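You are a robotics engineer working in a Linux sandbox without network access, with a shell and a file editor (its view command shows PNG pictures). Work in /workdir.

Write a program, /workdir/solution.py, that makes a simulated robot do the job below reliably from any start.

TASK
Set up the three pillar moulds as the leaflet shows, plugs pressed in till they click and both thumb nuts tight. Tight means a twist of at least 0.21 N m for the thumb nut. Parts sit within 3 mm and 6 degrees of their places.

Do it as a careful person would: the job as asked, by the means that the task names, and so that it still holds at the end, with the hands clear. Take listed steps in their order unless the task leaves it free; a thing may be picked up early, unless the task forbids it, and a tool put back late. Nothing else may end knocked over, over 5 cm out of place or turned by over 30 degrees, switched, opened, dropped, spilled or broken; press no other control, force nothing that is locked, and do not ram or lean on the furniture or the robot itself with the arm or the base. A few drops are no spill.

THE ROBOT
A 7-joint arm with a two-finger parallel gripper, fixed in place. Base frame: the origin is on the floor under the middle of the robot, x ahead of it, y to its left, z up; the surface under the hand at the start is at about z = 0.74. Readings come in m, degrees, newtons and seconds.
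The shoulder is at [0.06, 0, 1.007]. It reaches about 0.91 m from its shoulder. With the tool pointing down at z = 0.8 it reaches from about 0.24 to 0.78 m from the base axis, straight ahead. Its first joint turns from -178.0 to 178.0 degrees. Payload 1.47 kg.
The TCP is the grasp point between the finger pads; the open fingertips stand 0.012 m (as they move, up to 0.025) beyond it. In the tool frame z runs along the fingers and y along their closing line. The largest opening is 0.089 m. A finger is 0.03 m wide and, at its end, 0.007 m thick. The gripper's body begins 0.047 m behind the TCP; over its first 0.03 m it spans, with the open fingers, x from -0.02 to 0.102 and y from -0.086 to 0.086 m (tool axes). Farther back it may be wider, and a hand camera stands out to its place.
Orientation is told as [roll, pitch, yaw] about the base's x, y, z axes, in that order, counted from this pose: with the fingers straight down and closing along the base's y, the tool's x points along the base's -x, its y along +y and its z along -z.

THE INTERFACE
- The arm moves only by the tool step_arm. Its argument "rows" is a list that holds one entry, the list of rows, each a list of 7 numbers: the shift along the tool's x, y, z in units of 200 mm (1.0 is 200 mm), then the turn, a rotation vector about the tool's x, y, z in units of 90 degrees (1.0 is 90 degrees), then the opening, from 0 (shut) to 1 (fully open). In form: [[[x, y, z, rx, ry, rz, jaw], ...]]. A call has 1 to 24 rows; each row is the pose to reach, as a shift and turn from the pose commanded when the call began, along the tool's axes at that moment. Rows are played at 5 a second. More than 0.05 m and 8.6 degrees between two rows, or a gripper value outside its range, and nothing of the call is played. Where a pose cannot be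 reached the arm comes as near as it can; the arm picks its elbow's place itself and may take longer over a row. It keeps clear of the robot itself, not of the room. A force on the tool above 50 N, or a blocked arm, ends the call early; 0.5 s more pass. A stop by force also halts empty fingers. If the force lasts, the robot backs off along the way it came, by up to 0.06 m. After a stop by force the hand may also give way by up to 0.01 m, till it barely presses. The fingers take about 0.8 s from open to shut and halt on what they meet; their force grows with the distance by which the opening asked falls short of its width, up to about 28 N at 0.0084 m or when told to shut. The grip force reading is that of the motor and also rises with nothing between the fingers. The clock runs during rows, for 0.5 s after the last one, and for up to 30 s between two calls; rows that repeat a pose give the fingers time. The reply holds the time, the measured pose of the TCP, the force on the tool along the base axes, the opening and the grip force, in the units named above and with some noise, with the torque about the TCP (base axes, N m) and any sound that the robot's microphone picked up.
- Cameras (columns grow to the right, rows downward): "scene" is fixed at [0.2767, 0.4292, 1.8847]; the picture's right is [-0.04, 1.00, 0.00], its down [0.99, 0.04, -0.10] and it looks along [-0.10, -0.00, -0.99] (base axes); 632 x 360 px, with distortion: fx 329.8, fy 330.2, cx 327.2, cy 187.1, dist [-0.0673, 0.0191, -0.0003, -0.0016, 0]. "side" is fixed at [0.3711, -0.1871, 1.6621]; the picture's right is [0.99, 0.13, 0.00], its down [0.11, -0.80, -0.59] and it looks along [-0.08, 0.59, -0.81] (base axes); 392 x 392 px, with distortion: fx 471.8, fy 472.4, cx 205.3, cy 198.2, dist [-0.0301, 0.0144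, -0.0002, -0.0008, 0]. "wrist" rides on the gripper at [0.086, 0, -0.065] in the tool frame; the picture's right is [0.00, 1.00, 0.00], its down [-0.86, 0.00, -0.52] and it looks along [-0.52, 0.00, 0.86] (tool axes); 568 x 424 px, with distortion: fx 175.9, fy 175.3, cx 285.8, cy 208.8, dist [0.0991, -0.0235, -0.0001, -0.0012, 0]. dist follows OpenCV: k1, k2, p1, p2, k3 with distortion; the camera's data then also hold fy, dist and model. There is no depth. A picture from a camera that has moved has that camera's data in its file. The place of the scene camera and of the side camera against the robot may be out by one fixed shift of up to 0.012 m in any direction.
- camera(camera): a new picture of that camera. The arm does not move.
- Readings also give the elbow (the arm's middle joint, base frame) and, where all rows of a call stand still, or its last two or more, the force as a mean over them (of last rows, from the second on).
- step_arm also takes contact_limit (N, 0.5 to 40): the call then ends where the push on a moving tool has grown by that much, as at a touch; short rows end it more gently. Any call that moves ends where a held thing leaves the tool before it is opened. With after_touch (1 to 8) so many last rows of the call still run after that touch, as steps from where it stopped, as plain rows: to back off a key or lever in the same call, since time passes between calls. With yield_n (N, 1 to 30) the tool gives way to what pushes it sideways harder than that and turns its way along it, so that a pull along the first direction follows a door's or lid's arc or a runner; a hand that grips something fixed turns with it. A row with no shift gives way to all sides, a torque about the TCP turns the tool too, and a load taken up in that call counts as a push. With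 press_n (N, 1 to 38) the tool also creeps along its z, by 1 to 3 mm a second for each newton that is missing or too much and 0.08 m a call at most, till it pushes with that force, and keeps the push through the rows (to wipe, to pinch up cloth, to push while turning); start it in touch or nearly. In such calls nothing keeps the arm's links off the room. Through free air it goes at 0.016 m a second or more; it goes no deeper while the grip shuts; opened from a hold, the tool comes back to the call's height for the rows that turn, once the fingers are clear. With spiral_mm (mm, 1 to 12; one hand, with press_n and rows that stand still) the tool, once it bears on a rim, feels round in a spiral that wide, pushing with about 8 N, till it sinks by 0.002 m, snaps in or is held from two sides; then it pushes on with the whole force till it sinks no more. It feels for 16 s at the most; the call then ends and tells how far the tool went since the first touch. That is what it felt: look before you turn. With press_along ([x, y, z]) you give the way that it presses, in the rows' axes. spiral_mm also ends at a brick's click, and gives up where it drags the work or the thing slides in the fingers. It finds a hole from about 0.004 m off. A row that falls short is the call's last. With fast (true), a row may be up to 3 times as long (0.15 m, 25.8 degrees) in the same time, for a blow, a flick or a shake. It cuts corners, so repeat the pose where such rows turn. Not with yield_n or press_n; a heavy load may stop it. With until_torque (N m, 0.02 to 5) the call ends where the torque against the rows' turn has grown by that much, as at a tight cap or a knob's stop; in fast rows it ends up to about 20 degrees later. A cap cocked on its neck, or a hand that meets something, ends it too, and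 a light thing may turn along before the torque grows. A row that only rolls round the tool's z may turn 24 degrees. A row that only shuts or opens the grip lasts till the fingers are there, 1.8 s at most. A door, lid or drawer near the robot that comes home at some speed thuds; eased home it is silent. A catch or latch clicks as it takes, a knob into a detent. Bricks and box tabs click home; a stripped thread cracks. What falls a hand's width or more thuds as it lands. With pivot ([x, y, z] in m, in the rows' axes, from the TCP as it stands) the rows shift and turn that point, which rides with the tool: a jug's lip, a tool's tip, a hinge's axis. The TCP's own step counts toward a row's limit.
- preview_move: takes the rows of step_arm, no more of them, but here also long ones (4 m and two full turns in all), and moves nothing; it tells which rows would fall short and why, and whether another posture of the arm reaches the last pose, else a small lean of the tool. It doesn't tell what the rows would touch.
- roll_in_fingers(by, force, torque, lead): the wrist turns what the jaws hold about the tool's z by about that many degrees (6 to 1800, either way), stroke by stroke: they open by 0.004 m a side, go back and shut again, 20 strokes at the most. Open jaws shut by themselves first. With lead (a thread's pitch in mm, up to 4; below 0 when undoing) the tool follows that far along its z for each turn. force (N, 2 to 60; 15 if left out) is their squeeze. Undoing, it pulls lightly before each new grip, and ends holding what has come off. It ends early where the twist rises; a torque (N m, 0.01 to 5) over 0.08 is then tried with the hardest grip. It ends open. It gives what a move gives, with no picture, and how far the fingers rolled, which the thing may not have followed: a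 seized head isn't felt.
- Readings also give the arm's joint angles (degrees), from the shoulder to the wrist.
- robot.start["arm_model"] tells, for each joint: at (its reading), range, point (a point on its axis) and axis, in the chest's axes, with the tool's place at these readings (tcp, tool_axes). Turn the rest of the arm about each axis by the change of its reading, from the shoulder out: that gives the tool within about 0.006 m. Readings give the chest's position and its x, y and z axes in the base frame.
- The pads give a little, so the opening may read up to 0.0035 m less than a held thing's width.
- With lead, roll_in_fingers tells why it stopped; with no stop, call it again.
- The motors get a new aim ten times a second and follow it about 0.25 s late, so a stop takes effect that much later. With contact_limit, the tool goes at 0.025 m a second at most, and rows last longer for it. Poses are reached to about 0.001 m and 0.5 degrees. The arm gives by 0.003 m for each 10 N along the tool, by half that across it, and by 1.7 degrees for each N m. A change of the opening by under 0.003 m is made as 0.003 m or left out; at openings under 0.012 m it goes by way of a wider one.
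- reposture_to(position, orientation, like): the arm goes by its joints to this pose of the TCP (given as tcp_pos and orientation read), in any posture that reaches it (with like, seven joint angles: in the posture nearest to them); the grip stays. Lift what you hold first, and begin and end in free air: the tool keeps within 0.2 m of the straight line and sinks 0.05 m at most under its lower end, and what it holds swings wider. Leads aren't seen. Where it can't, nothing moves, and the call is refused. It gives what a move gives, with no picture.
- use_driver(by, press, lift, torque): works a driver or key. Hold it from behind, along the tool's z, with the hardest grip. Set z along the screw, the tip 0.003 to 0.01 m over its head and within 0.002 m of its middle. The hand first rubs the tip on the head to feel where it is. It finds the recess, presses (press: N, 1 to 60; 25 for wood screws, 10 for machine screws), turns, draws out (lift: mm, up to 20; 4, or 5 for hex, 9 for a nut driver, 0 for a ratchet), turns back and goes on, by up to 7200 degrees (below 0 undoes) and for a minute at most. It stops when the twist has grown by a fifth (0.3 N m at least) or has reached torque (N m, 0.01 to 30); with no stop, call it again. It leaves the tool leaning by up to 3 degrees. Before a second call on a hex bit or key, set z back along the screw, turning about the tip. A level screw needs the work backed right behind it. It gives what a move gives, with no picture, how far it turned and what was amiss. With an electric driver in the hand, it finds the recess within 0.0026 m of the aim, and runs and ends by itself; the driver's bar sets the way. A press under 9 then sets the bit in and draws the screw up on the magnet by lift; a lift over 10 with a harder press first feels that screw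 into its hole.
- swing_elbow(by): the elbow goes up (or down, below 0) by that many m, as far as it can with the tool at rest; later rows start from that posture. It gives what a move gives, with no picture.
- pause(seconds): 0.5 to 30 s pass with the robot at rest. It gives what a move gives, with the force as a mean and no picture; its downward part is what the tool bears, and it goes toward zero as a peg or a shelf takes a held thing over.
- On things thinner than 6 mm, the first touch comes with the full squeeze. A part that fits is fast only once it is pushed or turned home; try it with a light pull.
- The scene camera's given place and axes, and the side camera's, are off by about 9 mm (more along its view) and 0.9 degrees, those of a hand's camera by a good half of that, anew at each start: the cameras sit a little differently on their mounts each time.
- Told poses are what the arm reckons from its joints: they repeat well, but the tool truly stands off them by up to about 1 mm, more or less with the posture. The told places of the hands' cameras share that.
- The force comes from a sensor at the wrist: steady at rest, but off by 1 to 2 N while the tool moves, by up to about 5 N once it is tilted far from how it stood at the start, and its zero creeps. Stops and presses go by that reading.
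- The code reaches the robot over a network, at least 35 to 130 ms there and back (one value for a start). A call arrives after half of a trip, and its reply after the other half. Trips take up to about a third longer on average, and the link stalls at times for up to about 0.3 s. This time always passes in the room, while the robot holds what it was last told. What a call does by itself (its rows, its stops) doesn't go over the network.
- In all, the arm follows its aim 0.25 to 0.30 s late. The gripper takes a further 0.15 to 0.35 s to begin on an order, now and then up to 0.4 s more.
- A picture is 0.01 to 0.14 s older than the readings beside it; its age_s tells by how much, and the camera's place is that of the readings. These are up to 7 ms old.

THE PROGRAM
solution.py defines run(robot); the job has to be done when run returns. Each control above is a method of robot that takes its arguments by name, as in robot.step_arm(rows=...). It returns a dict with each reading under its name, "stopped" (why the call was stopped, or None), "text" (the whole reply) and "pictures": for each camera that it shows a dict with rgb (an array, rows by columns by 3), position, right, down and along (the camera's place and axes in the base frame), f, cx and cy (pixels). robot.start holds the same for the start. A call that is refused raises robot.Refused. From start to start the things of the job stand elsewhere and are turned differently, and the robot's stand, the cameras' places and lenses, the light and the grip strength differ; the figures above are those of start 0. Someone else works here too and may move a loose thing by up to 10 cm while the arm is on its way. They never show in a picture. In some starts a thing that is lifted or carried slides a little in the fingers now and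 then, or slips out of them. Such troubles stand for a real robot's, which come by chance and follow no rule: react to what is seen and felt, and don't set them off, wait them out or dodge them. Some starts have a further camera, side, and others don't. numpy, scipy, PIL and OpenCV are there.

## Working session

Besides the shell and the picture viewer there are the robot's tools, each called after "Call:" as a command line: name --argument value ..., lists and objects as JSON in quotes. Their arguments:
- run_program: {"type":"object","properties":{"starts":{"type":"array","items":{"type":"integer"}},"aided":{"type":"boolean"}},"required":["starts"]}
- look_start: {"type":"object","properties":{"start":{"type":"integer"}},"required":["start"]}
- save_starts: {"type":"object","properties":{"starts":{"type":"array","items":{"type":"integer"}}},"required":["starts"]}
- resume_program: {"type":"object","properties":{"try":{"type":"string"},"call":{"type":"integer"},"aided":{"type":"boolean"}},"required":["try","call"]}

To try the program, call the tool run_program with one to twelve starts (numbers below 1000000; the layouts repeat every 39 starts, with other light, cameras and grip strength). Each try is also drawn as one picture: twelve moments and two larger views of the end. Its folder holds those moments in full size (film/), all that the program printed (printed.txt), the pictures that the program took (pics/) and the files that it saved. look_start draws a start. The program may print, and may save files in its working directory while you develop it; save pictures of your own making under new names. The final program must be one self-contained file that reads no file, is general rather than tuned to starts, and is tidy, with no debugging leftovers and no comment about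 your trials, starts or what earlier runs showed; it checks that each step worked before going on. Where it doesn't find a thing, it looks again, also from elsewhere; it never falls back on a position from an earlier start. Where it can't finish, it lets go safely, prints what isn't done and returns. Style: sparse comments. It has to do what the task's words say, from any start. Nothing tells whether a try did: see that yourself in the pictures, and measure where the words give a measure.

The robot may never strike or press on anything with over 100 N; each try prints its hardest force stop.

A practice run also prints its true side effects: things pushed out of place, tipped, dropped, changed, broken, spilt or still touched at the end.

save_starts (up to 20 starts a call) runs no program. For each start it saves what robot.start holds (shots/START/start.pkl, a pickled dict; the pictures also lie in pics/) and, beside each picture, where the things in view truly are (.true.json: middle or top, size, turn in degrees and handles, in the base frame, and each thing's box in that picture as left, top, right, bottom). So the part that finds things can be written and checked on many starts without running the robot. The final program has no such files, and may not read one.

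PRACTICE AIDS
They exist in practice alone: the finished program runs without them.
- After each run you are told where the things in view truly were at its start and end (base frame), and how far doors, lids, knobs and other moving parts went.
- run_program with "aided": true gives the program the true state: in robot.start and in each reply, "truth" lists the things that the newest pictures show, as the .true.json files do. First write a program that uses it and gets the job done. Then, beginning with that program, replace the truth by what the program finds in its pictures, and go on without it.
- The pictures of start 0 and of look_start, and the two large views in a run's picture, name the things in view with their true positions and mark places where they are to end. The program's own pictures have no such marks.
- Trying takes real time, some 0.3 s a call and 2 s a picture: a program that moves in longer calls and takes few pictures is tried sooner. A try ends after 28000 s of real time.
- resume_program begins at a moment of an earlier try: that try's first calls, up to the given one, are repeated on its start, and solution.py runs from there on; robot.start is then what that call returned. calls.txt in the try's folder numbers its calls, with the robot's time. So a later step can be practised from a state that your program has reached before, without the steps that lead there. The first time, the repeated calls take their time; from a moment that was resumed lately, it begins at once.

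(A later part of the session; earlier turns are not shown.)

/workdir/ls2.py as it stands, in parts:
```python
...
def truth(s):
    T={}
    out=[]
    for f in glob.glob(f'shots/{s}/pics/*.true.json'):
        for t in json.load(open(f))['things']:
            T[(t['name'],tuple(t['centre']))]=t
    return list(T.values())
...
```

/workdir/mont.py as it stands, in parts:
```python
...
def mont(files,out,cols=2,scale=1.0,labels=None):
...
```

```bash
cd /workdir && cat lay.py ls2.py geo.py mont.py fitparts.py pr.sh && ls runs/010_start9 runs/010_start9/pics | head -60
```

```text
from geo import *; from ls2 import truth; from mont import mont
def coarse_base(c):
    im=ortho(c,(0.3,0.1),0,(0.8,0.6,0.6),0.002,0.752).astype(np.float32)
    im=cv2.GaussianBlur(im,(0,0),1)
    b,g,r=im[...,0],im[...,1],im[...,2]
    m=((g>r*1.08+2)&(b>r*0.85)&(g>b*0.95)).astype(np.uint8)
    m=cv2.morphologyEx(m,cv2.MORPH_CLOSE,np.ones((7,7),np.uint8))
    m=cv2.morphologyEx(m,cv2.MORPH_OPEN,np.ones((5,5),np.uint8))
    best=None
    for k in cv2.findContours(m,cv2.RETR_EXTERNAL,cv2.CHAIN_APPROX_NONE)[0]:
        (x,y),(w,h),a=cv2.minAreaRect(k)
        if w<h: w,h,a=h,w,a+90
        e=abs(w*2-270)+abs(h*2-80)
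        if best is None or e<best[0]: best=(e,np.array([0.9-y*0.002,0.9-x*0.002]),np.radians(-a),w*2,h*2)
    return best
if __name__=='__main__':
  ims=[];B={}
  for s in range(39):
    d=pickle.load(open(f'shots/{s}/start.pkl','rb')); T=truth(s)
    e,o,yaw,w,h=min([b for b in (coarse_base(c) for c in d['pictures'].values()) if b],key=lambda b:b[0])
    if np.cos(yaw)*(o[0]-.06)+np.sin(yaw)*o[1]<0: yaw+=np.pi
    yaw=(yaw+np.pi)%(2*np.pi)-np.pi
    B[s]=(o,yaw)
    a=np.array([np.cos(yaw),np.sin(yaw)]); b=np.array([np.sin(yaw),-np.cos(yaw)])
    f=lambda p:'(%d,%d)'%(1000*(np.array(p[:2])-o)@b,1000*(np.array(p[:2])-o)@a)
    T=[t for t in T if 'corner' not in t['name'] and 'frame' not in t['name']]
    L=[f(t['centre'])+'%d'%(t['yaw']+90-np.degrees(yaw)) for t in T if 'leaflet' in t['name']]
    print(s,'e%d yaw %d'%(e,np.degrees(yaw)),'rob',f([0.06,0]),'tcp',f(d['tcp_pos']),'leaf',L, 'rmax %.2f rmin %.2f'%(max(np.hypot(t['centre'][0]-.06,t['centre'][1]) for t in T),min(np.hypot(t['centre'][0]-.06,t['centre'][1]) for t in T)))
    ims.append(ortho(d['pictures']['side'],o,yaw,(0.62,0.22,0.18),0.002,0.745))
  pickle.dump(B,open('bases.pkl','wb'))
  mont(ims[:21],'v/l1.png',3,1,list(range(21))); mont(ims[21:],'v/l2.png',3,1,list(range(21,39)))
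import pickle,json,glob,sys
import numpy as np
def truth(s):
    T={}
    out=[]
    for f in glob.glob(f'shots/{s}/pics/*.true.json'):
        for t in json.load(open(f))['things']:
            T[(t['name'],tuple(t['centre']))]=t
    return list(T.values())
if __name__=='__main__':
  for s in range(40):
    d=pickle.load(open(f'shots/{s}/start.pkl','rb'))
    w=d['pictures']['wrist']
    am=d['arm_model']
    from scipy.spatial.transform import Rotation as R
    Rt=R.from_euler('xyz',d['orientation'],degrees=True).as_matrix()@np.diag([-1,1,-1])
    p=Rt.T@(w['position']-d['tcp_pos'])
    print(s,'cam',np.round(p,4),np.round(Rt.T@w['along'],3),np.round(Rt.T@w['right'],3),w['cx'],w['cy'],w['fy'],w['dist'][:2], 'chest',d['chest position'], 'sh', am['point'][0])
  names=set()
  for s in range(40):
    for t in truth(s): names.add((t['name'],tuple(t['size']),tuple(t.get('foot_top_z',[])),tuple(t.keys())))
  for n in sorted(names): print(n)
import numpy as np, cv2, pickle, json
def project(c,P):
    P=np.asarray(P,float); d=P-c['position']
    z=d@c['along']; x=d@c['right']/z; y=d@c['down']/z
    k1,k2,p1,p2,k3=c['dist']; r2=x*x+y*y; g=1+r2*(k1+r2*(k2+r2*k3))
    u=x*g+2*p1*x*y+p2*(r2+2*x*x); v=y*g+p1*(r2+2*y*y)+2*p2*x*y
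    out=np.stack([c['f']*u+c['cx'],c['fy']*v+c['cy']],-1)
    out[(z<0.01)|(r2>4.5)]=-1000
    return out
def ortho(c,o,yaw,ext,res,z):
    # rows: far->near along axis yaw ; cols: left->right
    a=np.array([np.cos(yaw),np.sin(yaw),0]); b=np.array([np.sin(yaw),-np.cos(yaw),0])
    U,V=np.meshgrid(np.arange(-ext[0],ext[0],res),np.arange(ext[1],-ext[2],-res))
    P=np.array([o[0],o[1],z])+U[...,None]*b+V[...,None]*a
    m=project(c,P).astype(np.float32)
    return cv2.remap(c['rgb'][...,::-1].copy(),m[...,0],m[...,1],cv2.INTER_CUBIC)
import sys,cv2,numpy as np
def mont(files,out,cols=2,scale=1.0,labels=None):
    ims=[cv2.imread(f) if isinstance(f,str) else f for f in files]
    ims=[cv2.resize(i,None,fx=scale,fy=scale,interpolation=cv2.INTER_CUBIC if scale>1 else cv2.INTER_AREA) for i in ims]
    h=max(i.shape[0] for i in ims);w=max(i.shape[1] for i in ims)
    rows=(len(ims)+cols-1)//cols
    M=np.zeros((rows*h,cols*w,3),np.uint8)
    for k,i in enumerate(ims):
        r,c=divmod(k,cols);M[r*h:r*h+i.shape[0],c*w:c*w+i.shape[1]]=i
        if labels: cv2.putText(M,str(labels[k]),(c*w+4,r*h+16),0,0.55,(0,255,255),2)
    cv2.imwrite(out,M)
if __name__=='__main__':
    mont(sys.argv[4:],sys.argv[1],int(sys.argv[2]),float(sys.argv[3]))
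from fitlib import *; from mont import mont; from geo import ortho
L=pickle.load(open('runs/005_start9/exp2.pkl','rb'))+pickle.load(open('runs/004_start9/exp1.pkl','rb'))
W=[(t,V(o['pictures'][c])) for t,c,o in L if c=='wrist']
x9=pickle.load(open('x9.pkl','rb')); m=np.array([x9['m%d'%i] for i in range(6)])
for t,v in W: v.set(m)
base=[v for t,v in W if t=='base']; plug=[v for t,v in W if t=='plug']; bar=[v for t,v in W if t=='bar']; ex1=[v for t,v in W if t=='']
def plane(v,o,a,b,ea,eb,res,grid=0.005):
    A,B=np.meshgrid(np.arange(ea[0],ea[1],res),np.arange(eb[1],eb[0],-res))
    im=v.sample(v.proj(np.array(o)+A[...,None]*a+B[...,None]*b))[...,::-1]
    im=np.clip(im*1.3,0,255).astype(np.uint8).copy()
    for g in np.arange(np.ceil(ea[0]/grid)*grid,ea[1],grid):
        u=int((g-ea[0])/res); cv2.line(im,(u,0),(u,8),(255,255,0),1); im[::4,u]=(255,200,0)
        if round(g/grid)%2==0: cv2.putText(im,'%d'%round(g*1e3),(u,20),0,0.4,(255,255,255),1)
    for g in np.arange(np.ceil(eb[0]/grid)*grid,eb[1],grid):
        u=min(int((eb[1]-g)/res),im.shape[0]-1); im[u,::4]=(255,200,0); cv2.putText(im,'%d'%round(g*1e3),(0,u),0,0.4,(255,255,255),1)
    return im
def side(v,c,ea,eb,res):
    d=np.array([c[0],c[1],0])-v.p; d[2]=0; d/=np.linalg.norm(d)
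    return plane(v,[c[0],c[1],.74],np.array([d[1],-d[0],0]),np.array([0,0,1.]),ea,eb,res)
if __name__=='__main__':
    y=np.radians(101); a=np.array([np.cos(y),np.sin(y),0]); b=np.array([-a[1],a[0],0])
    A=[plane(v,[.313,-.146,.754],a,b,(-.13,.13),(-.014,.014),0.00015) for v in (bar[1],bar[2],bar[4],base[3])]
    B=[side(plug[3],(.405,.354),(-.03,.03),(-.005,.04),0.00014),side(plug[3],(.432,.264),(-.03,.03),(-.005,.04),0.00014),side(bar[5],(.417,-.206),(-.03,.03),(.09,.135),0.00014),side(bar[1],(.385,-.0625),(-.03,.03),(.09,.135),0.00014)]
    B=np.hstack(B); A=np.vstack(A); w=min(A.shape[1],B.shape[1])
    C=np.hstack([plane(v,[c[0],c[1],z],np.array([0,-1.,0]),np.array([1.,0,0]),(-.03,.03),(-.03,.03),0.00014) for v,c,z in ((plug[2],(.316,.344),.765),(ex1[8],(.432,.264),.765),(ex1[6],(.455,.02),.755),(ex1[7],(.439,.131),.82))])
    cv2.imwrite('v/a2.png',np.vstack([A[:,:w],B[:,:w],C[:,:w]]))
#!/bin/bash
# print a run's log, shortened
sed -e "s/; the commanded pose[^'\"]*\(row's line, as far along as the tool got\|measured one\)//g" -e "s/[{,] \?'stopped in row [0-9]*': [^}]*//" -e "s/stop None //" -e 's/stopped in row//' -e 's/the force on the tool changed by as much as was asked/TOUCH/' -e "s/ q \[[^]]*\]//" $1/printed.txt | cut -c1-${2:-330}
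runs/010_start9:
calls.txt
exp.pkl
film
film.png
pics
printed.txt
solution.py

runs/010_start9/pics:
149_wrist.json
149_wrist.png
152_wrist.json
152_wrist.png
154_wrist.json
154_wrist.png
157_wrist.json
157_wrist.png
167_wrist.json
167_wrist.png
170_wrist.json
170_wrist.png
175_wrist.json
175_wrist.png
178_wrist.json
178_wrist.png
180_wrist.json
180_wrist.png
184_wrist.json
184_wrist.png
200_wrist.json
200_wrist.png
202_wrist.json
202_wrist.png
208_wrist.json
208_wrist.png
211_wrist.json
211_wrist.png
213_wrist.json
213_wrist.png
216_wrist.json
216_wrist.png
232_wrist.json
232_wrist.png
235_wrist.json
235_wrist.png
```

```bash
cd /workdir && cat exp3.py | head -70; cat exp7.py; python3 -c "
import pickle
L=pickle.load(open('runs/010_start9/exp.pkl','rb'))
print([t for t,c,o in L])
from mont import mont
mont([o['pictures'][c]['rgb'][...,::-1].copy() for t,c,o in L[:6]],'v/a.png',3,1,[t for t,c,o in L[:6]])
"
```

```text
def run(robot):
    a=Arm(robot)
    a.go([0.36,0.03,1.05],rpy(0,0,-90)); a.show()
    a.call('swing_elbow',by=0.3); a.show(); print(a.last['text'])
    for p,y in (([0.36,0.4,1.0],-60),([0.36,-0.35,1.0],-90),([0.33,-0.146,0.85],-90),([0.33,-0.146,1.0],-90),([0.36,0.03,1.0],-30),([0.36,0.03,1.0],-170),([0.36,0.03,1.0],90),([0.36,0.03,1.0],30),([0.36,0.3,1.0],90)):
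        a.go(p,rpy(0,0,y)); a.show()
    a.go([0.36,0.1,1.1],rpy(0,0,90))
    a.go([0.33,0.22,1.38],rpy(0,-90,90)); a.show()
    R0=a.R.copy()
    for roll in (0,90):
        for jaw in (1,0.5,0.0):
            a.go(R=R0@Rot.from_euler('z',roll,degrees=True).as_matrix(),jaw=jaw,hold=6); a.show(); a.pic('scene','grip')
    a.save('exp3.pkl')
def tip(w): return 0.059098+np.sqrt(0.055**2-(w/2-0.009)**2)+0.061-0.15
J=lambda w: w/0.0888
def run(robot):
    a=Arm(robot)
    a.go([0.34,0.05,0.96]); a.go(R=rpy(0,0,-170)); a.go(R=rpy(0,0,-84))
    bx,by=0.3846,0.05
    for xy,s,ex in (((0.417,-0.206),-0.066,0),((0.421,-0.246),-0.005,0),((0.425,-0.285),0.062,0.0015)):
        w=0.015
        a.go([a.p[0],a.p[1],0.92]); a.go([xy[0],xy[1],0.92],rpy(0,0,-84),jaw=J(w+0.016),hold=1); a.pic(tag='hover')
        a.go([xy[0],xy[1],0.849+tip(w)],hold=1,step=0.03); a.show('at')
        a.go(jaw=0,hold=1); a.show('grip'); a.pic(tag='grip'); a.go([xy[0],xy[1],1.0],step=0.03,hold=1); a.show('up'); a.pic(tag='held')
        a.go([bx,by-s,1.0],rpy(0,0,-90)); a.go([bx+ex,by-s,0.989],hold=2,step=0.03); a.show('over'); a.pic(tag='over')
        p0=a.p.copy()
        for dx,dy in ((0,0),(0,.001),(0,-.001),(0,.002),(0,-.002),(0.001,0),(-.001,0),(0,.003),(0,-.003)):
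            a.go(p0+[dx,dy,0],hold=1)
            a.go(a.p-[0,0,0.012],step=0.001,contact_limit=1.5); a.show('touch %g %g'%(dx,dy))
            if a.p[2]<0.98: break
            a.go(a.p+[0,0,0.004])
        a.pic(tag='touch')
        if a.p[2]<0.98:
            a.go([a.p[0],a.p[1],0.88],step=0.005,contact_limit=3); a.show('down'); a.pic(tag='down')
            a.go(jaw=J(0.03),hold=1); a.go([a.p[0],a.p[1],0.93],step=0.03)
        else: break
    a.save('exp.pkl')
['hover', 'grip', 'held', 'over', 'touch', 'down', 'hover', 'grip', 'held', 'over', 'touch', 'down', 'hover', 'grip', 'held', 'over', 'touch', 'down']
```

View /workdir/start0/pics/000_scene.png

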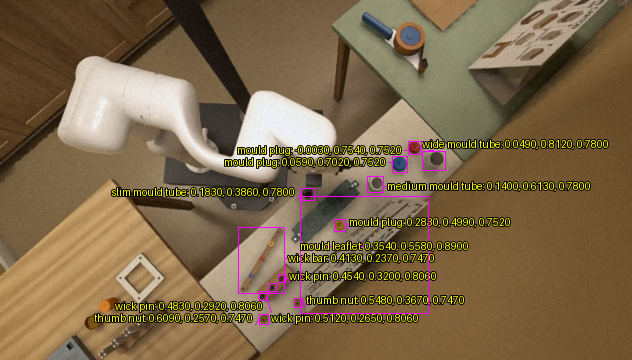

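View /workdir/v/a.png

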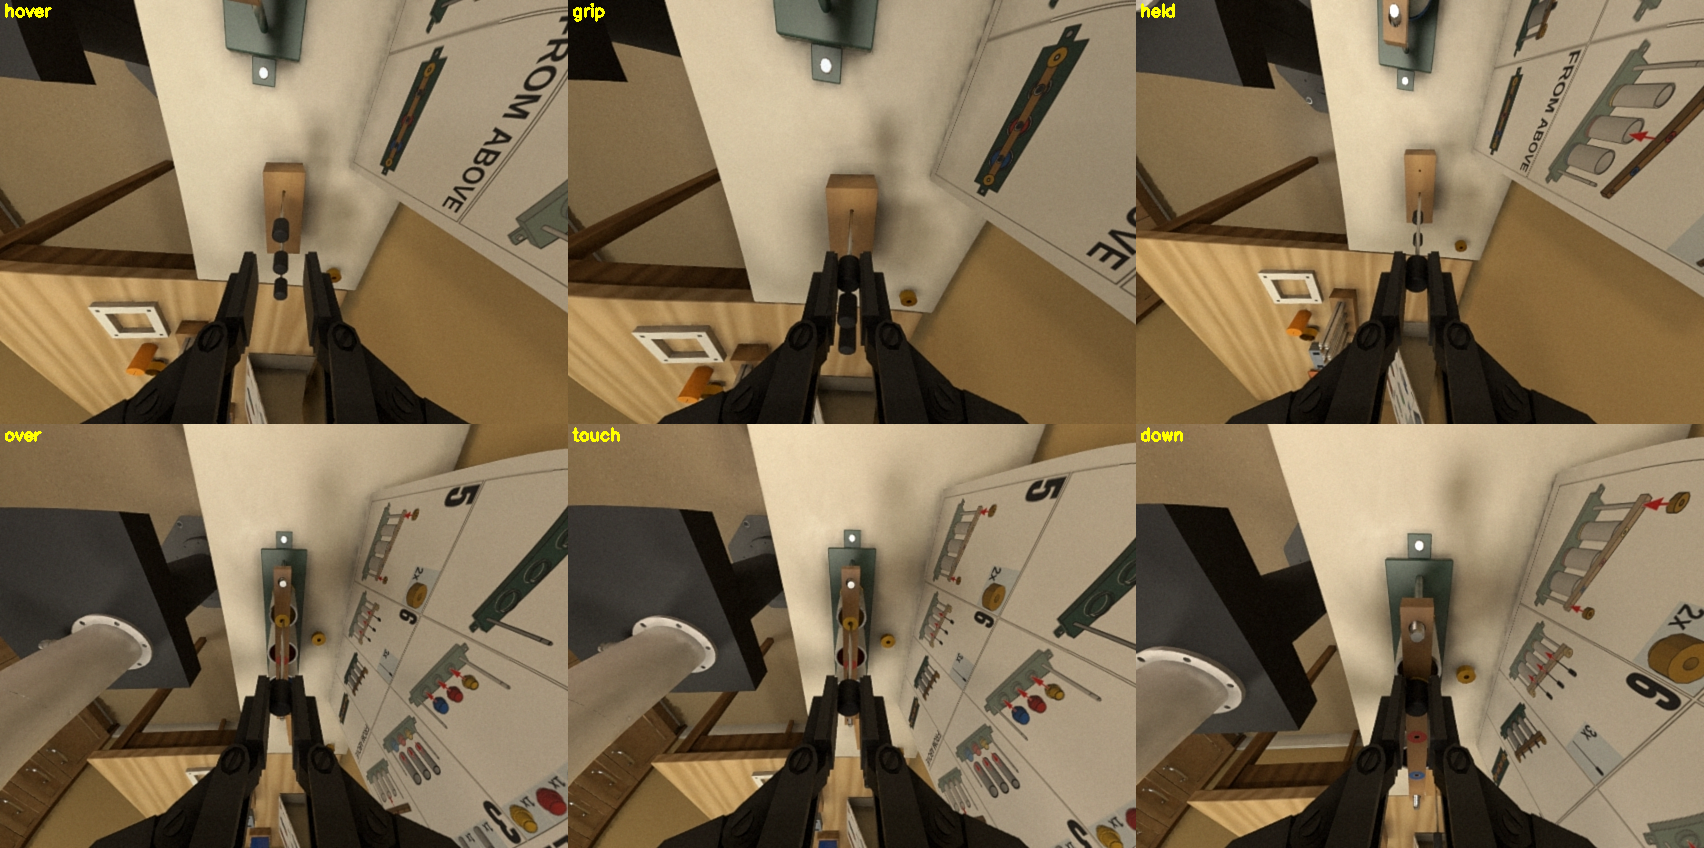

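```bash
cd /workdir && python3 -c "
import pickle,numpy as np
np.set_printoptions(precision=4,suppress=True)
for s in (0,9):
  d=pickle.load(open(f'shots/{s}/start.pkl','rb'))
  print({k:v for k,v in d.items() if k not in('pictures','text','arm_model')})
  am=d['arm_model']
  for k,v in am.items(): print(k,np.array(v) if not isinstance(v,str) else v)
"; python3 lay.py
```

```text
{'stopped': None, 'time_s': 0.0, 'tcp_pos': [0.1499, 0.4187, 1.135], 'orientation': [0.0, -0.1, 0.1], 'contact_force': [0.0, 0.0, 0.0], 'wrist_torque': [0.0, 0.0, 0.0], 'grip_width': 0.0888, 'gripper_force': 0.0, 'joint angles': [76.2, -8.3, 1.5, 98.3, 0.1, 90.0, -102.4], 'elbow': [0.0611, 0.0099, 1.305], 'chest position': [-0.0001, 0.0, 1.0071], 'chest axes': [[1.0, 0.0, 0.0], [0.0, 1.0, 0.0], [0.0, 0.0, 1.0]]}
at [  76.23   -8.27    1.51   98.34    0.13   89.96 -102.4 ]
range [[-175.  175.]
 [-116.  118.]
 [-175.  175.]
 [  -3.  181.]
 [-175.  175.]
 [ -95.  178.]
 [-175.  175.]]
point [[ 0.06    0.      0.    ]
 [ 0.06    0.      0.    ]
 [ 0.05   -0.041   0.29  ]
 [ 0.061   0.0098  0.2975]
 [ 0.1335  0.3446  0.3746]
 [ 0.1335  0.3446  0.3746]
 [ 0.1498  0.4188  0.2776]]
axis [[ 0.      0.      1.    ]
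 [-0.9713  0.2379  0.    ]
 [-0.0342 -0.1398  0.9896]
 [-0.9771  0.2125 -0.0038]
 [ 0.2125  0.9772 -0.0011]
 [-0.9772  0.2125 -0.0016]
 [ 0.0015 -0.0008 -1.    ]]
slides [False False False False False False False]
tcp [0.15   0.4187 0.1278]
tool_axes [[-1.     -0.0022 -0.0015]
 [-0.0022  1.     -0.0008]
 [ 0.0015 -0.0008 -1.    ]]
{'stopped': None, 'time_s': 0.0, 'tcp_pos': [0.4242, 0.1763, 1.053], 'orientation': [-0.1, 0.0, 0.0], 'contact_force': [0.0, 0.0, 0.0], 'wrist_torque': [0.0, 0.0, 0.0], 'grip_width': 0.0888, 'gripper_force': 0.2, 'joint angles': [84.6, -23.8, -48.6, 117.1, -18.0, 79.7, -138.2], 'elbow': [0.0913, -0.0902, 1.2891], 'chest position': [-0.0002, -0.0001, 1.007], 'chest axes': [[1.0, 0.0004, 0.0], [-0.0004, 1.0, 0.0], [0.0, 0.0, 1.0]]}
at [  84.57  -23.82  -48.62  117.15  -17.99   79.73 -138.18]
range [[-175.  175.]
 [-116.  118.]
 [-175.  175.]
 [  -3.  181.]
 [-175.  175.]
 [ -95.  178.]
 [-175.  175.]]
point [[ 0.06    0.      0.    ]
 [ 0.06    0.      0.    ]
 [ 0.0488 -0.1178  0.268 ]
 [ 0.091  -0.0899  0.282 ]
 [ 0.3679  0.1258  0.293 ]
 [ 0.3679  0.1258  0.293 ]
 [ 0.4245  0.1763  0.1959]]
axis [[ 0.      0.      1.    ]
 [-0.9955  0.0946  0.    ]
 [-0.0382 -0.4021  0.9148]
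 [-0.5931  0.7459  0.3031]
 [ 0.7331  0.6559 -0.1798]
 [-0.6669  0.7451 -0.0007]
 [-0.0007 -0.0016 -1.    ]]
slides [False False False False False False False]
tcp [0.4244 0.176  0.0461]
tool_axes [[-1.     -0.0002  0.0007]
 [-0.0002  1.     -0.0016]
 [-0.0007 -0.0016 -1.    ]]
0 e19 yaw 45 rob (178,-436) tcp (-54,-77) leaf ['(-8,165)-1'] rmax 0.81 rmin 0.41
1 e20 yaw 45 rob (88,-438) tcp (-195,-189) leaf [] rmax 0.75 rmin 0.41
2 e12 yaw 45 rob (164,-482) tcp (-46,-171) leaf ['(-23,170)0'] rmax 0.80 rmin 0.44
3 e21 yaw 45 rob (-8,-380) tcp (117,-69) leaf ['(54,168)0'] rmax 0.63 rmin 0.34
4 e22 yaw 45 rob (24,-478) tcp (-72,-74) leaf ['(-5,167)1'] rmax 0.72 rmin 0.44
5 e22 yaw 45 rob (45,-463) tcp (36,14) leaf ['(-21,119)6'] rmax 0.66 rmin 0.39
6 e24 yaw 45 rob (108,-461) tcp (-198,-100) leaf ['(26,138)-1'] rmax 0.69 rmin 0.50
7 e22 yaw 44 rob (51,-407) tcp (335,-233) leaf [] rmax 0.67 rmin 0.32
8 e19 yaw 45 rob (92,-397) tcp (23,93) leaf ['(4,155)0'] rmax 0.72 rmin 0.41
9 e22 yaw 0 rob (41,-323) tcp (-135,41) leaf ['(7,164)1'] rmax 0.61 rmin 0.29
10 e33 yaw 45 rob (46,-393) tcp (49,-49) leaf ['(85,126)0'] rmax 0.71 rmin 0.33
11 e20 yaw 45 rob (201,-400) tcp (-130,-14) leaf ['(-2,132)2'] rmax 0.78 rmin 0.35
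12 e14 yaw 0 rob (-65,-342) tcp (-105,-14) leaf ['(-15,143)0'] rmax 0.63 rmin 0.26
13 e18 yaw 0 rob (137,-477) tcp (-245,-217) leaf [] rmax 0.75 rmin 0.45
14 e34 yaw 45 rob (101,-392) tcp (35,98) leaf ['(72,159)1'] rmax 0.70 rmin 0.35
15 e18 yaw 0 rob (52,-332) tcp (320,18) leaf ['(2,153)0'] rmax 0.59 rmin 0.29
16 e14 yaw 0 rob (102,-319) tcp (400,64) leaf ['(35,151)2'] rmax 0.67 rmin 0.26
17 e20 yaw 0 rob (-132,-528) tcp (-287,-177) leaf [] rmax 0.85 rmin 0.48
18 e23 yaw 45 rob (72,-444) tcp (182,25) leaf ['(13,132)0'] rmax 0.72 rmin 0.38
19 e18 yaw 46 rob (98,-446) tcp (-9,24) leaf ['(-54,132)-7'] rmax 0.68 rmin 0.35
20 e18 yaw -45 rob (65,-530) tcp (-136,-265) leaf [] rmax 0.81 rmin 0.53
21 e10 yaw 44 rob (54,-473) tcp (-264,-197) leaf [] rmax 0.80 rmin 0.42
22 e167 yaw 32 rob (136,-489) tcp (-110,-60) leaf ['(-97,120)13'] rmax 0.76 rmin 0.44
23 e18 yaw 0 rob (90,-427) tcp (313,-7) leaf ['(-5,142)-3'] rmax 0.75 rmin 0.38
24 e22 yaw 0 rob (-45,-327) tcp (-295,2) leaf ['(26,145)0'] rmax 0.60 rmin 0.38
25 e23 yaw 45 rob (25,-497) tcp (-134,-31) leaf ['(-16,154)0'] rmax 0.75 rmin 0.43
26 e17 yaw 45 rob (50,-441) tcp (142,-13) leaf ['(42,144)-2'] rmax 0.73 rmin 0.41
27 e16 yaw 45 rob (144,-441) tcp (140,-23) leaf ['(12,130)-2'] rmax 0.77 rmin 0.38
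28 e28 yaw 0 rob (-45,-372) tcp (-111,23) leaf ['(-10,161)0'] rmax 0.62 rmin 0.34
29 e30 yaw 45 rob (190,-443) tcp (-91,-127) leaf ['(22,145)-1'] rmax 0.76 rmin 0.39
30 e17 yaw 44 rob (47,-483) tcp (-100,-110) leaf ['(0,167)0'] rmax 0.73 rmin 0.43
31 e16 yaw 0 rob (154,-425) tcp (-179,-247) leaf [] rmax 0.76 rmin 0.40
32 e20 yaw 45 rob (0,-499) tcp (-94,-54) leaf ['(107,153)0'] rmax 0.73 rmin 0.41
33 e22 yaw 44 rob (212,-441) tcp (423,-96) leaf [] rmax 0.76 rmin 0.39
34 e21 yaw 45 rob (147,-414) tcp (351,-146) leaf [] rmax 0.66 rmin 0.32
35 e32 yaw 0 rob (101,-514) tcp (8,-192) leaf [] rmax 0.84 rmin 0.50
36 e21 yaw 44 rob (104,-362) tcp (70,128) leaf ['(23,172)0'] rmax 0.64 rmin 0.38
37 e18 yaw 45 rob (145,-495) tcp (-273,-268) leaf [] rmax 0.76 rmin 0.43
38 e22 yaw 45 rob (84,-375) tcp (190,-55) leaf ['(16,180)0'] rmax 0.71 rmin 0.34
```

```bash
cd /workdir && python3 -c "
from ls2 import *
B=pickle.load(open('bases.pkl','rb'))
for s in range(39):
    o,yaw=B[s]; yaw=np.round(yaw/(np.pi/4))*np.pi/4
    a=np.array([np.cos(yaw),np.sin(yaw)]); b=np.array([np.sin(yaw),-np.cos(yaw)])
    out=[]
    for t in truth(s):
        n=t['name']
        if not any(k in n for k in ('plug','tube','nut','wick')): continue
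        p=np.array(t['centre'][:2]); r=np.hypot(p[0]-.06,p[1]); u,v=(p-o)@b,(p-o)@a
        if r>0.705 or v>0.14:
            out.append('%s %.2f(%d,%d)%s'%(n.split()[-1],r,u*1e3,v*1e3,' y%d'%(t['yaw']-np.degrees(np.arctan2(p[1],p[0]-.06))) if 'bar' in n else ''))
    print(s,'; '.join(out))
"
```

```text
0 tube 0.81(-403,129); plug 0.76(-399,51); nut 0.61(263,167)
1 tube 0.75(-373,150); plug 0.71(-287,166)
2 tube 0.80(-417,67); tube 0.71(-389,-34); tube 0.71(-270,72)
3 
4 plug 0.72(-285,167); nut 0.71(300,177)
5 nut 0.66(302,148)
6 
7 
8 tube 0.72(-397,124)
9 nut 0.61(426,149)
10 plug 0.71(-441,128)
11 plug 0.78(-377,115); plug 0.71(-412,-46); nut 0.56(251,155)
12 nut 0.62(319,142)
13 tube 0.75(-449,-17); plug 0.72(-208,159)
14 tube 0.70(-335,158)
15 
16 
17 pin 0.71(293,44); nut 0.79(291,137); nut 0.85(422,116)
18 tube 0.72(-455,42)
19 
20 tube 0.81(-379,151); tube 0.75(-430,36); plug 0.75(-297,130); nut 0.71(437,73); nut 0.70(255,142)
21 tube 0.80(-439,159); plug 0.73(-362,132)
22 tube 0.76(-413,106); plug 0.71(-487,-21)
23 tube 0.75(-401,136); nut 0.61(251,163)
24 tube 0.52(-261,151)
25 tube 0.75(-366,139); plug 0.71(-272,144)
26 tube 0.73(-403,126); nut 0.69(422,144)
27 tube 0.72(-253,154); tube 0.77(-427,70)
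28 
29 tube 0.76(-306,134)
30 tube 0.73(-257,178); plug 0.71(-364,94)
31 plug 0.76(-371,120)
32 tube 0.71(-318,139); nut 0.73(365,132)
33 tube 0.75(-264,143); tube 0.76(-379,36)
34 
35 plug 0.84(-361,181); plug 0.81(-423,107); nut 0.72(264,185)
36 nut 0.55(299,146)
37 plug 0.76(-269,136); plug 0.73(-404,-16)
38 tube 0.71(-396,153)
```

```bash
mkdir -p /workdir/src && cd /workdir && cat > src/a_arm.py <<'EOF'
"""Sets up three pillar moulds: plugs, tubes, wick bar, thumb nuts, wick pins.

Lengths are in mm and angles in degrees. Places are in the bench frame: its origin lies on
the table under the middle of the mould base, x runs along the base, y away from the robot.
A hand pose is (x, y, z, yaw, tilt): the camera side of the hand faces yaw, and the fingers
lean that way by tilt.
"""
import itertools
from dataclasses import dataclass, field, replace

import cv2
import numpy as np
from scipy.optimize import least_squares
from scipy.spatial.transform import Rotation

TABLE_Z = 740.0
FULL_OPEN = 88.8
UP = np.array([0.0, 0.0, 1.0])


class Trouble(Exception):
    """A step did not go as planned."""


def wrap(angle):
    return (angle + 180.0) % 360.0 - 180.0


def heading(yaw):
    a = np.radians(yaw)
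    return np.stack([np.cos(a), np.sin(a), np.zeros_like(a)], -1)


def bearing(v):
    return np.degrees(np.arctan2(v[..., 1], v[..., 0]))


def norm(v):
    return np.linalg.norm(v, axis=-1)


def unit(v):
    return v / (norm(v)[..., None] + 1e-12)


def spin(yaw):
    return np.stack([heading(yaw), heading(yaw + 90.0), UP], -1)


def tool_axes(pose):
    pose = np.asarray(pose, float)
    ahead, tilt = heading(pose[..., 3]), np.radians(pose[..., 4:5])
    x = np.cos(tilt) * ahead + np.sin(tilt) * UP
    z = np.sin(tilt) * ahead - np.cos(tilt) * UP
    return np.stack([x, np.cross(z, x), z], -1)


def raised(pose, by):
    return np.asarray(pose, float) + [0, 0, by, 0, 0]


@dataclass
class Frame:
    """The bench frame, as seen from the robot's base."""
    origin: np.ndarray
    yaw: float

    def point(self, p):
        return (p - self.origin) @ spin(self.yaw)

    def axes(self, axes):
        return spin(self.yaw).T @ axes


# ---------------------------------------------------------------- the arm

class Arm:
    def __init__(self, robot):
        self.robot = robot
        self.reply = robot.start
        self.frame = Frame(np.array([0.0, 0.0, TABLE_Z]), 0.0)
        self.opening = FULL_OPEN
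        model = robot.start["arm_model"]
        joints = np.array(model["point"]) * 1000
        chest = np.array(robot.start["chest position"]) * 1000
        self.shoulder_in_base = chest + joints[0] @ np.array(robot.start["chest axes"])
        self.span = norm(joints[3] - joints[1]) + norm(joints[4] - joints[3])
        to_tcp = np.array(model["tcp"]) * 1000 - joints[4]
        self.hand_length = abs(to_tcp @ np.array(model["axis"][6]))
        self.wrist_link = np.sqrt(to_tcp @ to_tcp - self.hand_length ** 2)

    @property
    def shoulder(self):
        return self.frame.point(self.shoulder_in_base)

    @property
    def tcp(self):
        return self.frame.point(np.array(self.reply["tcp_pos"]) * 1000)

    @property
    def axes(self):
        turn = Rotation.from_euler("xyz", self.reply["orientation"], degrees=True)
        return self.frame.axes(turn.as_matrix() @ np.diag([-1.0, 1.0, -1.0]))

    @property
    def pose(self):
        axes = self.axes
        return np.array([*self.tcp, bearing(axes[:, 1]) + 90, np.degrees(np.arcsin(axes[2, 0]))])

    @property
    def width(self):
        return self.reply["grip_width"] * 1000

    def twist(self, poses):
        """About the last joint's angle: 0 with the camera facing away from the robot."""
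        poses = np.asarray(poses, float)
        return wrap(poses[..., 3] - bearing(poses[..., :3] - self.shoulder))

    def slack(self, poses):
        """How far the wrist stays from the outer and the inner end of its reach."""
        poses = np.asarray(poses, float)
        z = tool_axes(poses)[..., 2]
        to_wrist = poses[..., :3] - self.hand_length * z - self.shoulder
        along = (to_wrist * z).sum(-1)
        across = np.sqrt((to_wrist ** 2).sum(-1) - along ** 2)
        distance = np.hypot(along, across - self.wrist_link)
        return np.minimum(self.span - distance, distance - 130)

    def line(self, start, goal, step=45.0, turn=8.0):
        """Poses from start to goal, turning the way that the last joint allows."""
        start, goal = np.array(start, float), np.array(goal, float)
        swing = wrap(bearing(goal[:3] - self.shoulder) - bearing(start[:3] - self.shoulder))
        turned = swing + self.twist(goal) - self.twist(start)
        if abs(wrap(goal[3] - start[3])) < 6:
            turned = wrap(goal[3] - start[3])
        change = np.array([*(goal - start)[:3], turned, goal[4] - start[4]])
        count = int(max(norm(change[:3]) / step, norm(change[3:]) / turn)) + 1
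        return start + np.arange(1, count + 1)[:, None] / count * change

    def play(self, poses, **options):
        """One call of rows, counted from the measured pose. Tells whether it ran through."""
        tcp, axes = self.tcp, self.axes
        rows = [[*((pose[:3] - tcp) @ axes / 200),
                 *(Rotation.from_matrix(axes.T @ tool_axes(pose)).as_rotvec(degrees=True) / 90),
                 np.clip(self.opening / FULL_OPEN, 0, 1)] for pose in poses]
        self.reply = self.robot.step_arm(rows=[np.array(rows).tolist()], **options)
        return not self.reply["stopped"] and not any("out of reach" in key for key in self.reply)

    def follow(self, poses):
        poses = list(poses)
        while poses:
            batch, poses = poses[:23], poses[23:]
            if not self.play(batch + batch[-1:]):
                raise Trouble(self.reply["stopped"] or "a pose is out of reach")

    def move(self, goal, step=45.0):
        self.follow(self.line(self.pose, goal, step))

    def settle(self, goal):
        for _ in range(3):
            error = np.asarray(goal) - self.pose
            if norm(error[:3]) < 0.25 and max(abs(wrap(error[3:]))) < 0.25:
                break
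            self.move(goal)

    def picture(self, camera="wrist"):
        return self.robot.camera(camera=camera)["pictures"][camera]

EOF
cat > src/x_survey.py <<'EOF'

import pickle
def project(c,P):
    P=np.asarray(P,float); d=P-c['position']
    z=d@c['along']; x=d@c['right']/z; y=d@c['down']/z
    k1,k2,p1,p2,k3=c['dist']; r2=x*x+y*y; g=1+r2*(k1+r2*(k2+r2*k3))
    u=x*g+2*p1*x*y+p2*(r2+2*x*x); v=y*g+p1*(r2+2*y*y)+2*p2*x*y
    out=np.stack([c['f']*u+c['cx'],c['fy']*v+c['cy']],-1)
    out[(z<0.01)|(r2>4.5)]=-1000
    return out
def ortho(c,o,yaw,ext,res,z):
    a=np.array([np.cos(yaw),np.sin(yaw),0]); b=np.array([np.sin(yaw),-np.cos(yaw),0])
    U,V=np.meshgrid(np.arange(-ext[0],ext[0],res),np.arange(ext[1],-ext[2],-res))
    P=np.array([o[0],o[1],z])+U[...,None]*b+V[...,None]*a
    m=project(c,P).astype(np.float32)
    return cv2.remap(c['rgb'][...,::-1].copy(),m[...,0],m[...,1],cv2.INTER_CUBIC)
def coarse_base(c):
    im=ortho(c,(0.3,0.1),0,(0.8,0.6,0.6),0.002,0.752).astype(np.float32)
    im=cv2.GaussianBlur(im,(0,0),1)
    b,g,r=im[...,0],im[...,1],im[...,2]
    m=((g>r*1.08+2)&(b>r*0.85)&(g>b*0.95)).astype(np.uint8)
    m=cv2.morphologyEx(m,cv2.MORPH_CLOSE,np.ones((7,7),np.uint8))
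    m=cv2.morphologyEx(m,cv2.MORPH_OPEN,np.ones((5,5),np.uint8))
    best=(1e9,None,0)
    for k in cv2.findContours(m,cv2.RETR_EXTERNAL,cv2.CHAIN_APPROX_NONE)[0]:
        (x,y),(w,h),a=cv2.minAreaRect(k)
        if w<h: w,h,a=h,w,a+90
        e=abs(w*2-270)+abs(h*2-80)
        if e<best[0]: best=(e,np.array([0.9-y*0.002,0.9-x*0.002]),np.radians(-a))
    return best
def run(robot):
    arm=Arm(robot); log=[]
    def pic(tag,cam='wrist'):
        c=arm.picture(cam); log.append((tag,cam,c,{k:v for k,v in arm.reply.items() if k not in('pictures','truth')})); return c
    for k,c in robot.start['pictures'].items(): log.append(('start',k,c,{k:v for k,v in robot.start.items() if k not in('pictures',)}))
    e,o,yaw=min([coarse_base(c) for c in robot.start['pictures'].values()],key=lambda b:b[0])
    for sw in (0,40,-80):
        if e<45: break
        az=bearing(arm.tcp-arm.shoulder)+sw
        p=arm.shoulder+heading(az)*280
        arm.move([p[0],p[1],420,az+arm.twist(arm.pose)*0.5,0])
        e,o,yaw=min([coarse_base(pic('again',c)) for c in robot.start['pictures']],key=lambda b:b[0])
    if np.cos(yaw)*(o[0]-.06)+np.sin(yaw)*o[1]<0: yaw+=np.pi
    arm.frame=Frame(np.array([o[0]*1000,o[1]*1000,740.]),np.degrees(yaw)-90)
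    p=arm.pose; p[1]=min(p[1],-20); p[2]=max(p[2],330); arm.move(p)
    sgn=1 if arm.twist(arm.pose)>0 else -1
    try:
        for x,z,yaw in ((40,270,90),(60,185,90),(0,185,0),(-60,185,-90),(-40,270,-90)):
            arm.move([x*sgn,-45 if yaw==0 else -20,z,90+yaw*sgn,0]); pic('base')
        arm.move(raised(arm.pose,0)+[0,-20,0,0,0])
        for u in (-450,-300,-150,0,150,300,450):
            d=norm(np.array([u,20])-arm.shoulder[:2]); tilt=np.clip(10+(d-400)/350*21,10,33)
            cam=np.array([u,50-(tilt-10)*2.5,340.]); yaw=bearing(cam-arm.shoulder)
            pose=np.array([0,0,0,yaw,tilt]); pose[:3]=cam-tool_axes(pose)@[86,0,-65]
            while arm.slack(pose)<20: pose[:3]-=heading(yaw)*5
            arm.move(pose); pic('survey')
    except Trouble as t: print('TROUBLE',t,arm.reply['text'])
    print('t',arm.reply['time_s'],'e',e)
    pickle.dump((arm.frame.origin,arm.frame.yaw,log),open('log.pkl','wb'))
EOF
cat src/a_arm.py src/x_survey.py > solution.py && python3 -c "
import pickle, solution as S, numpy as np
class R: start=pickle.load(open('shots/0/start.pkl','rb'))
a=S.Arm(R); print(a.span,a.hand_length,a.wrist_link,a.shoulder,a.pose,a.twist(a.pose),a.slack(a.pose)); print(S.tool_axes(a.pose)-a.axes)
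"
```

```text
648.7922262654464 246.76546999999997 76.02698741683174 [5.99000000e+01 3.66781716e-15 2.67100000e+02] [ 1.499e+02  4.187e+02  3.950e+02  1.801e+02 -1.000e-01] 102.23119882494416 134.63331674837843
[[ 0.00000000e+00 -2.12937307e-16 -2.16840434e-19]
 [-1.51571464e-16  0.00000000e+00  2.64697796e-19]
 [ 0.00000000e+00  2.11758237e-22  0.00000000e+00]]
```

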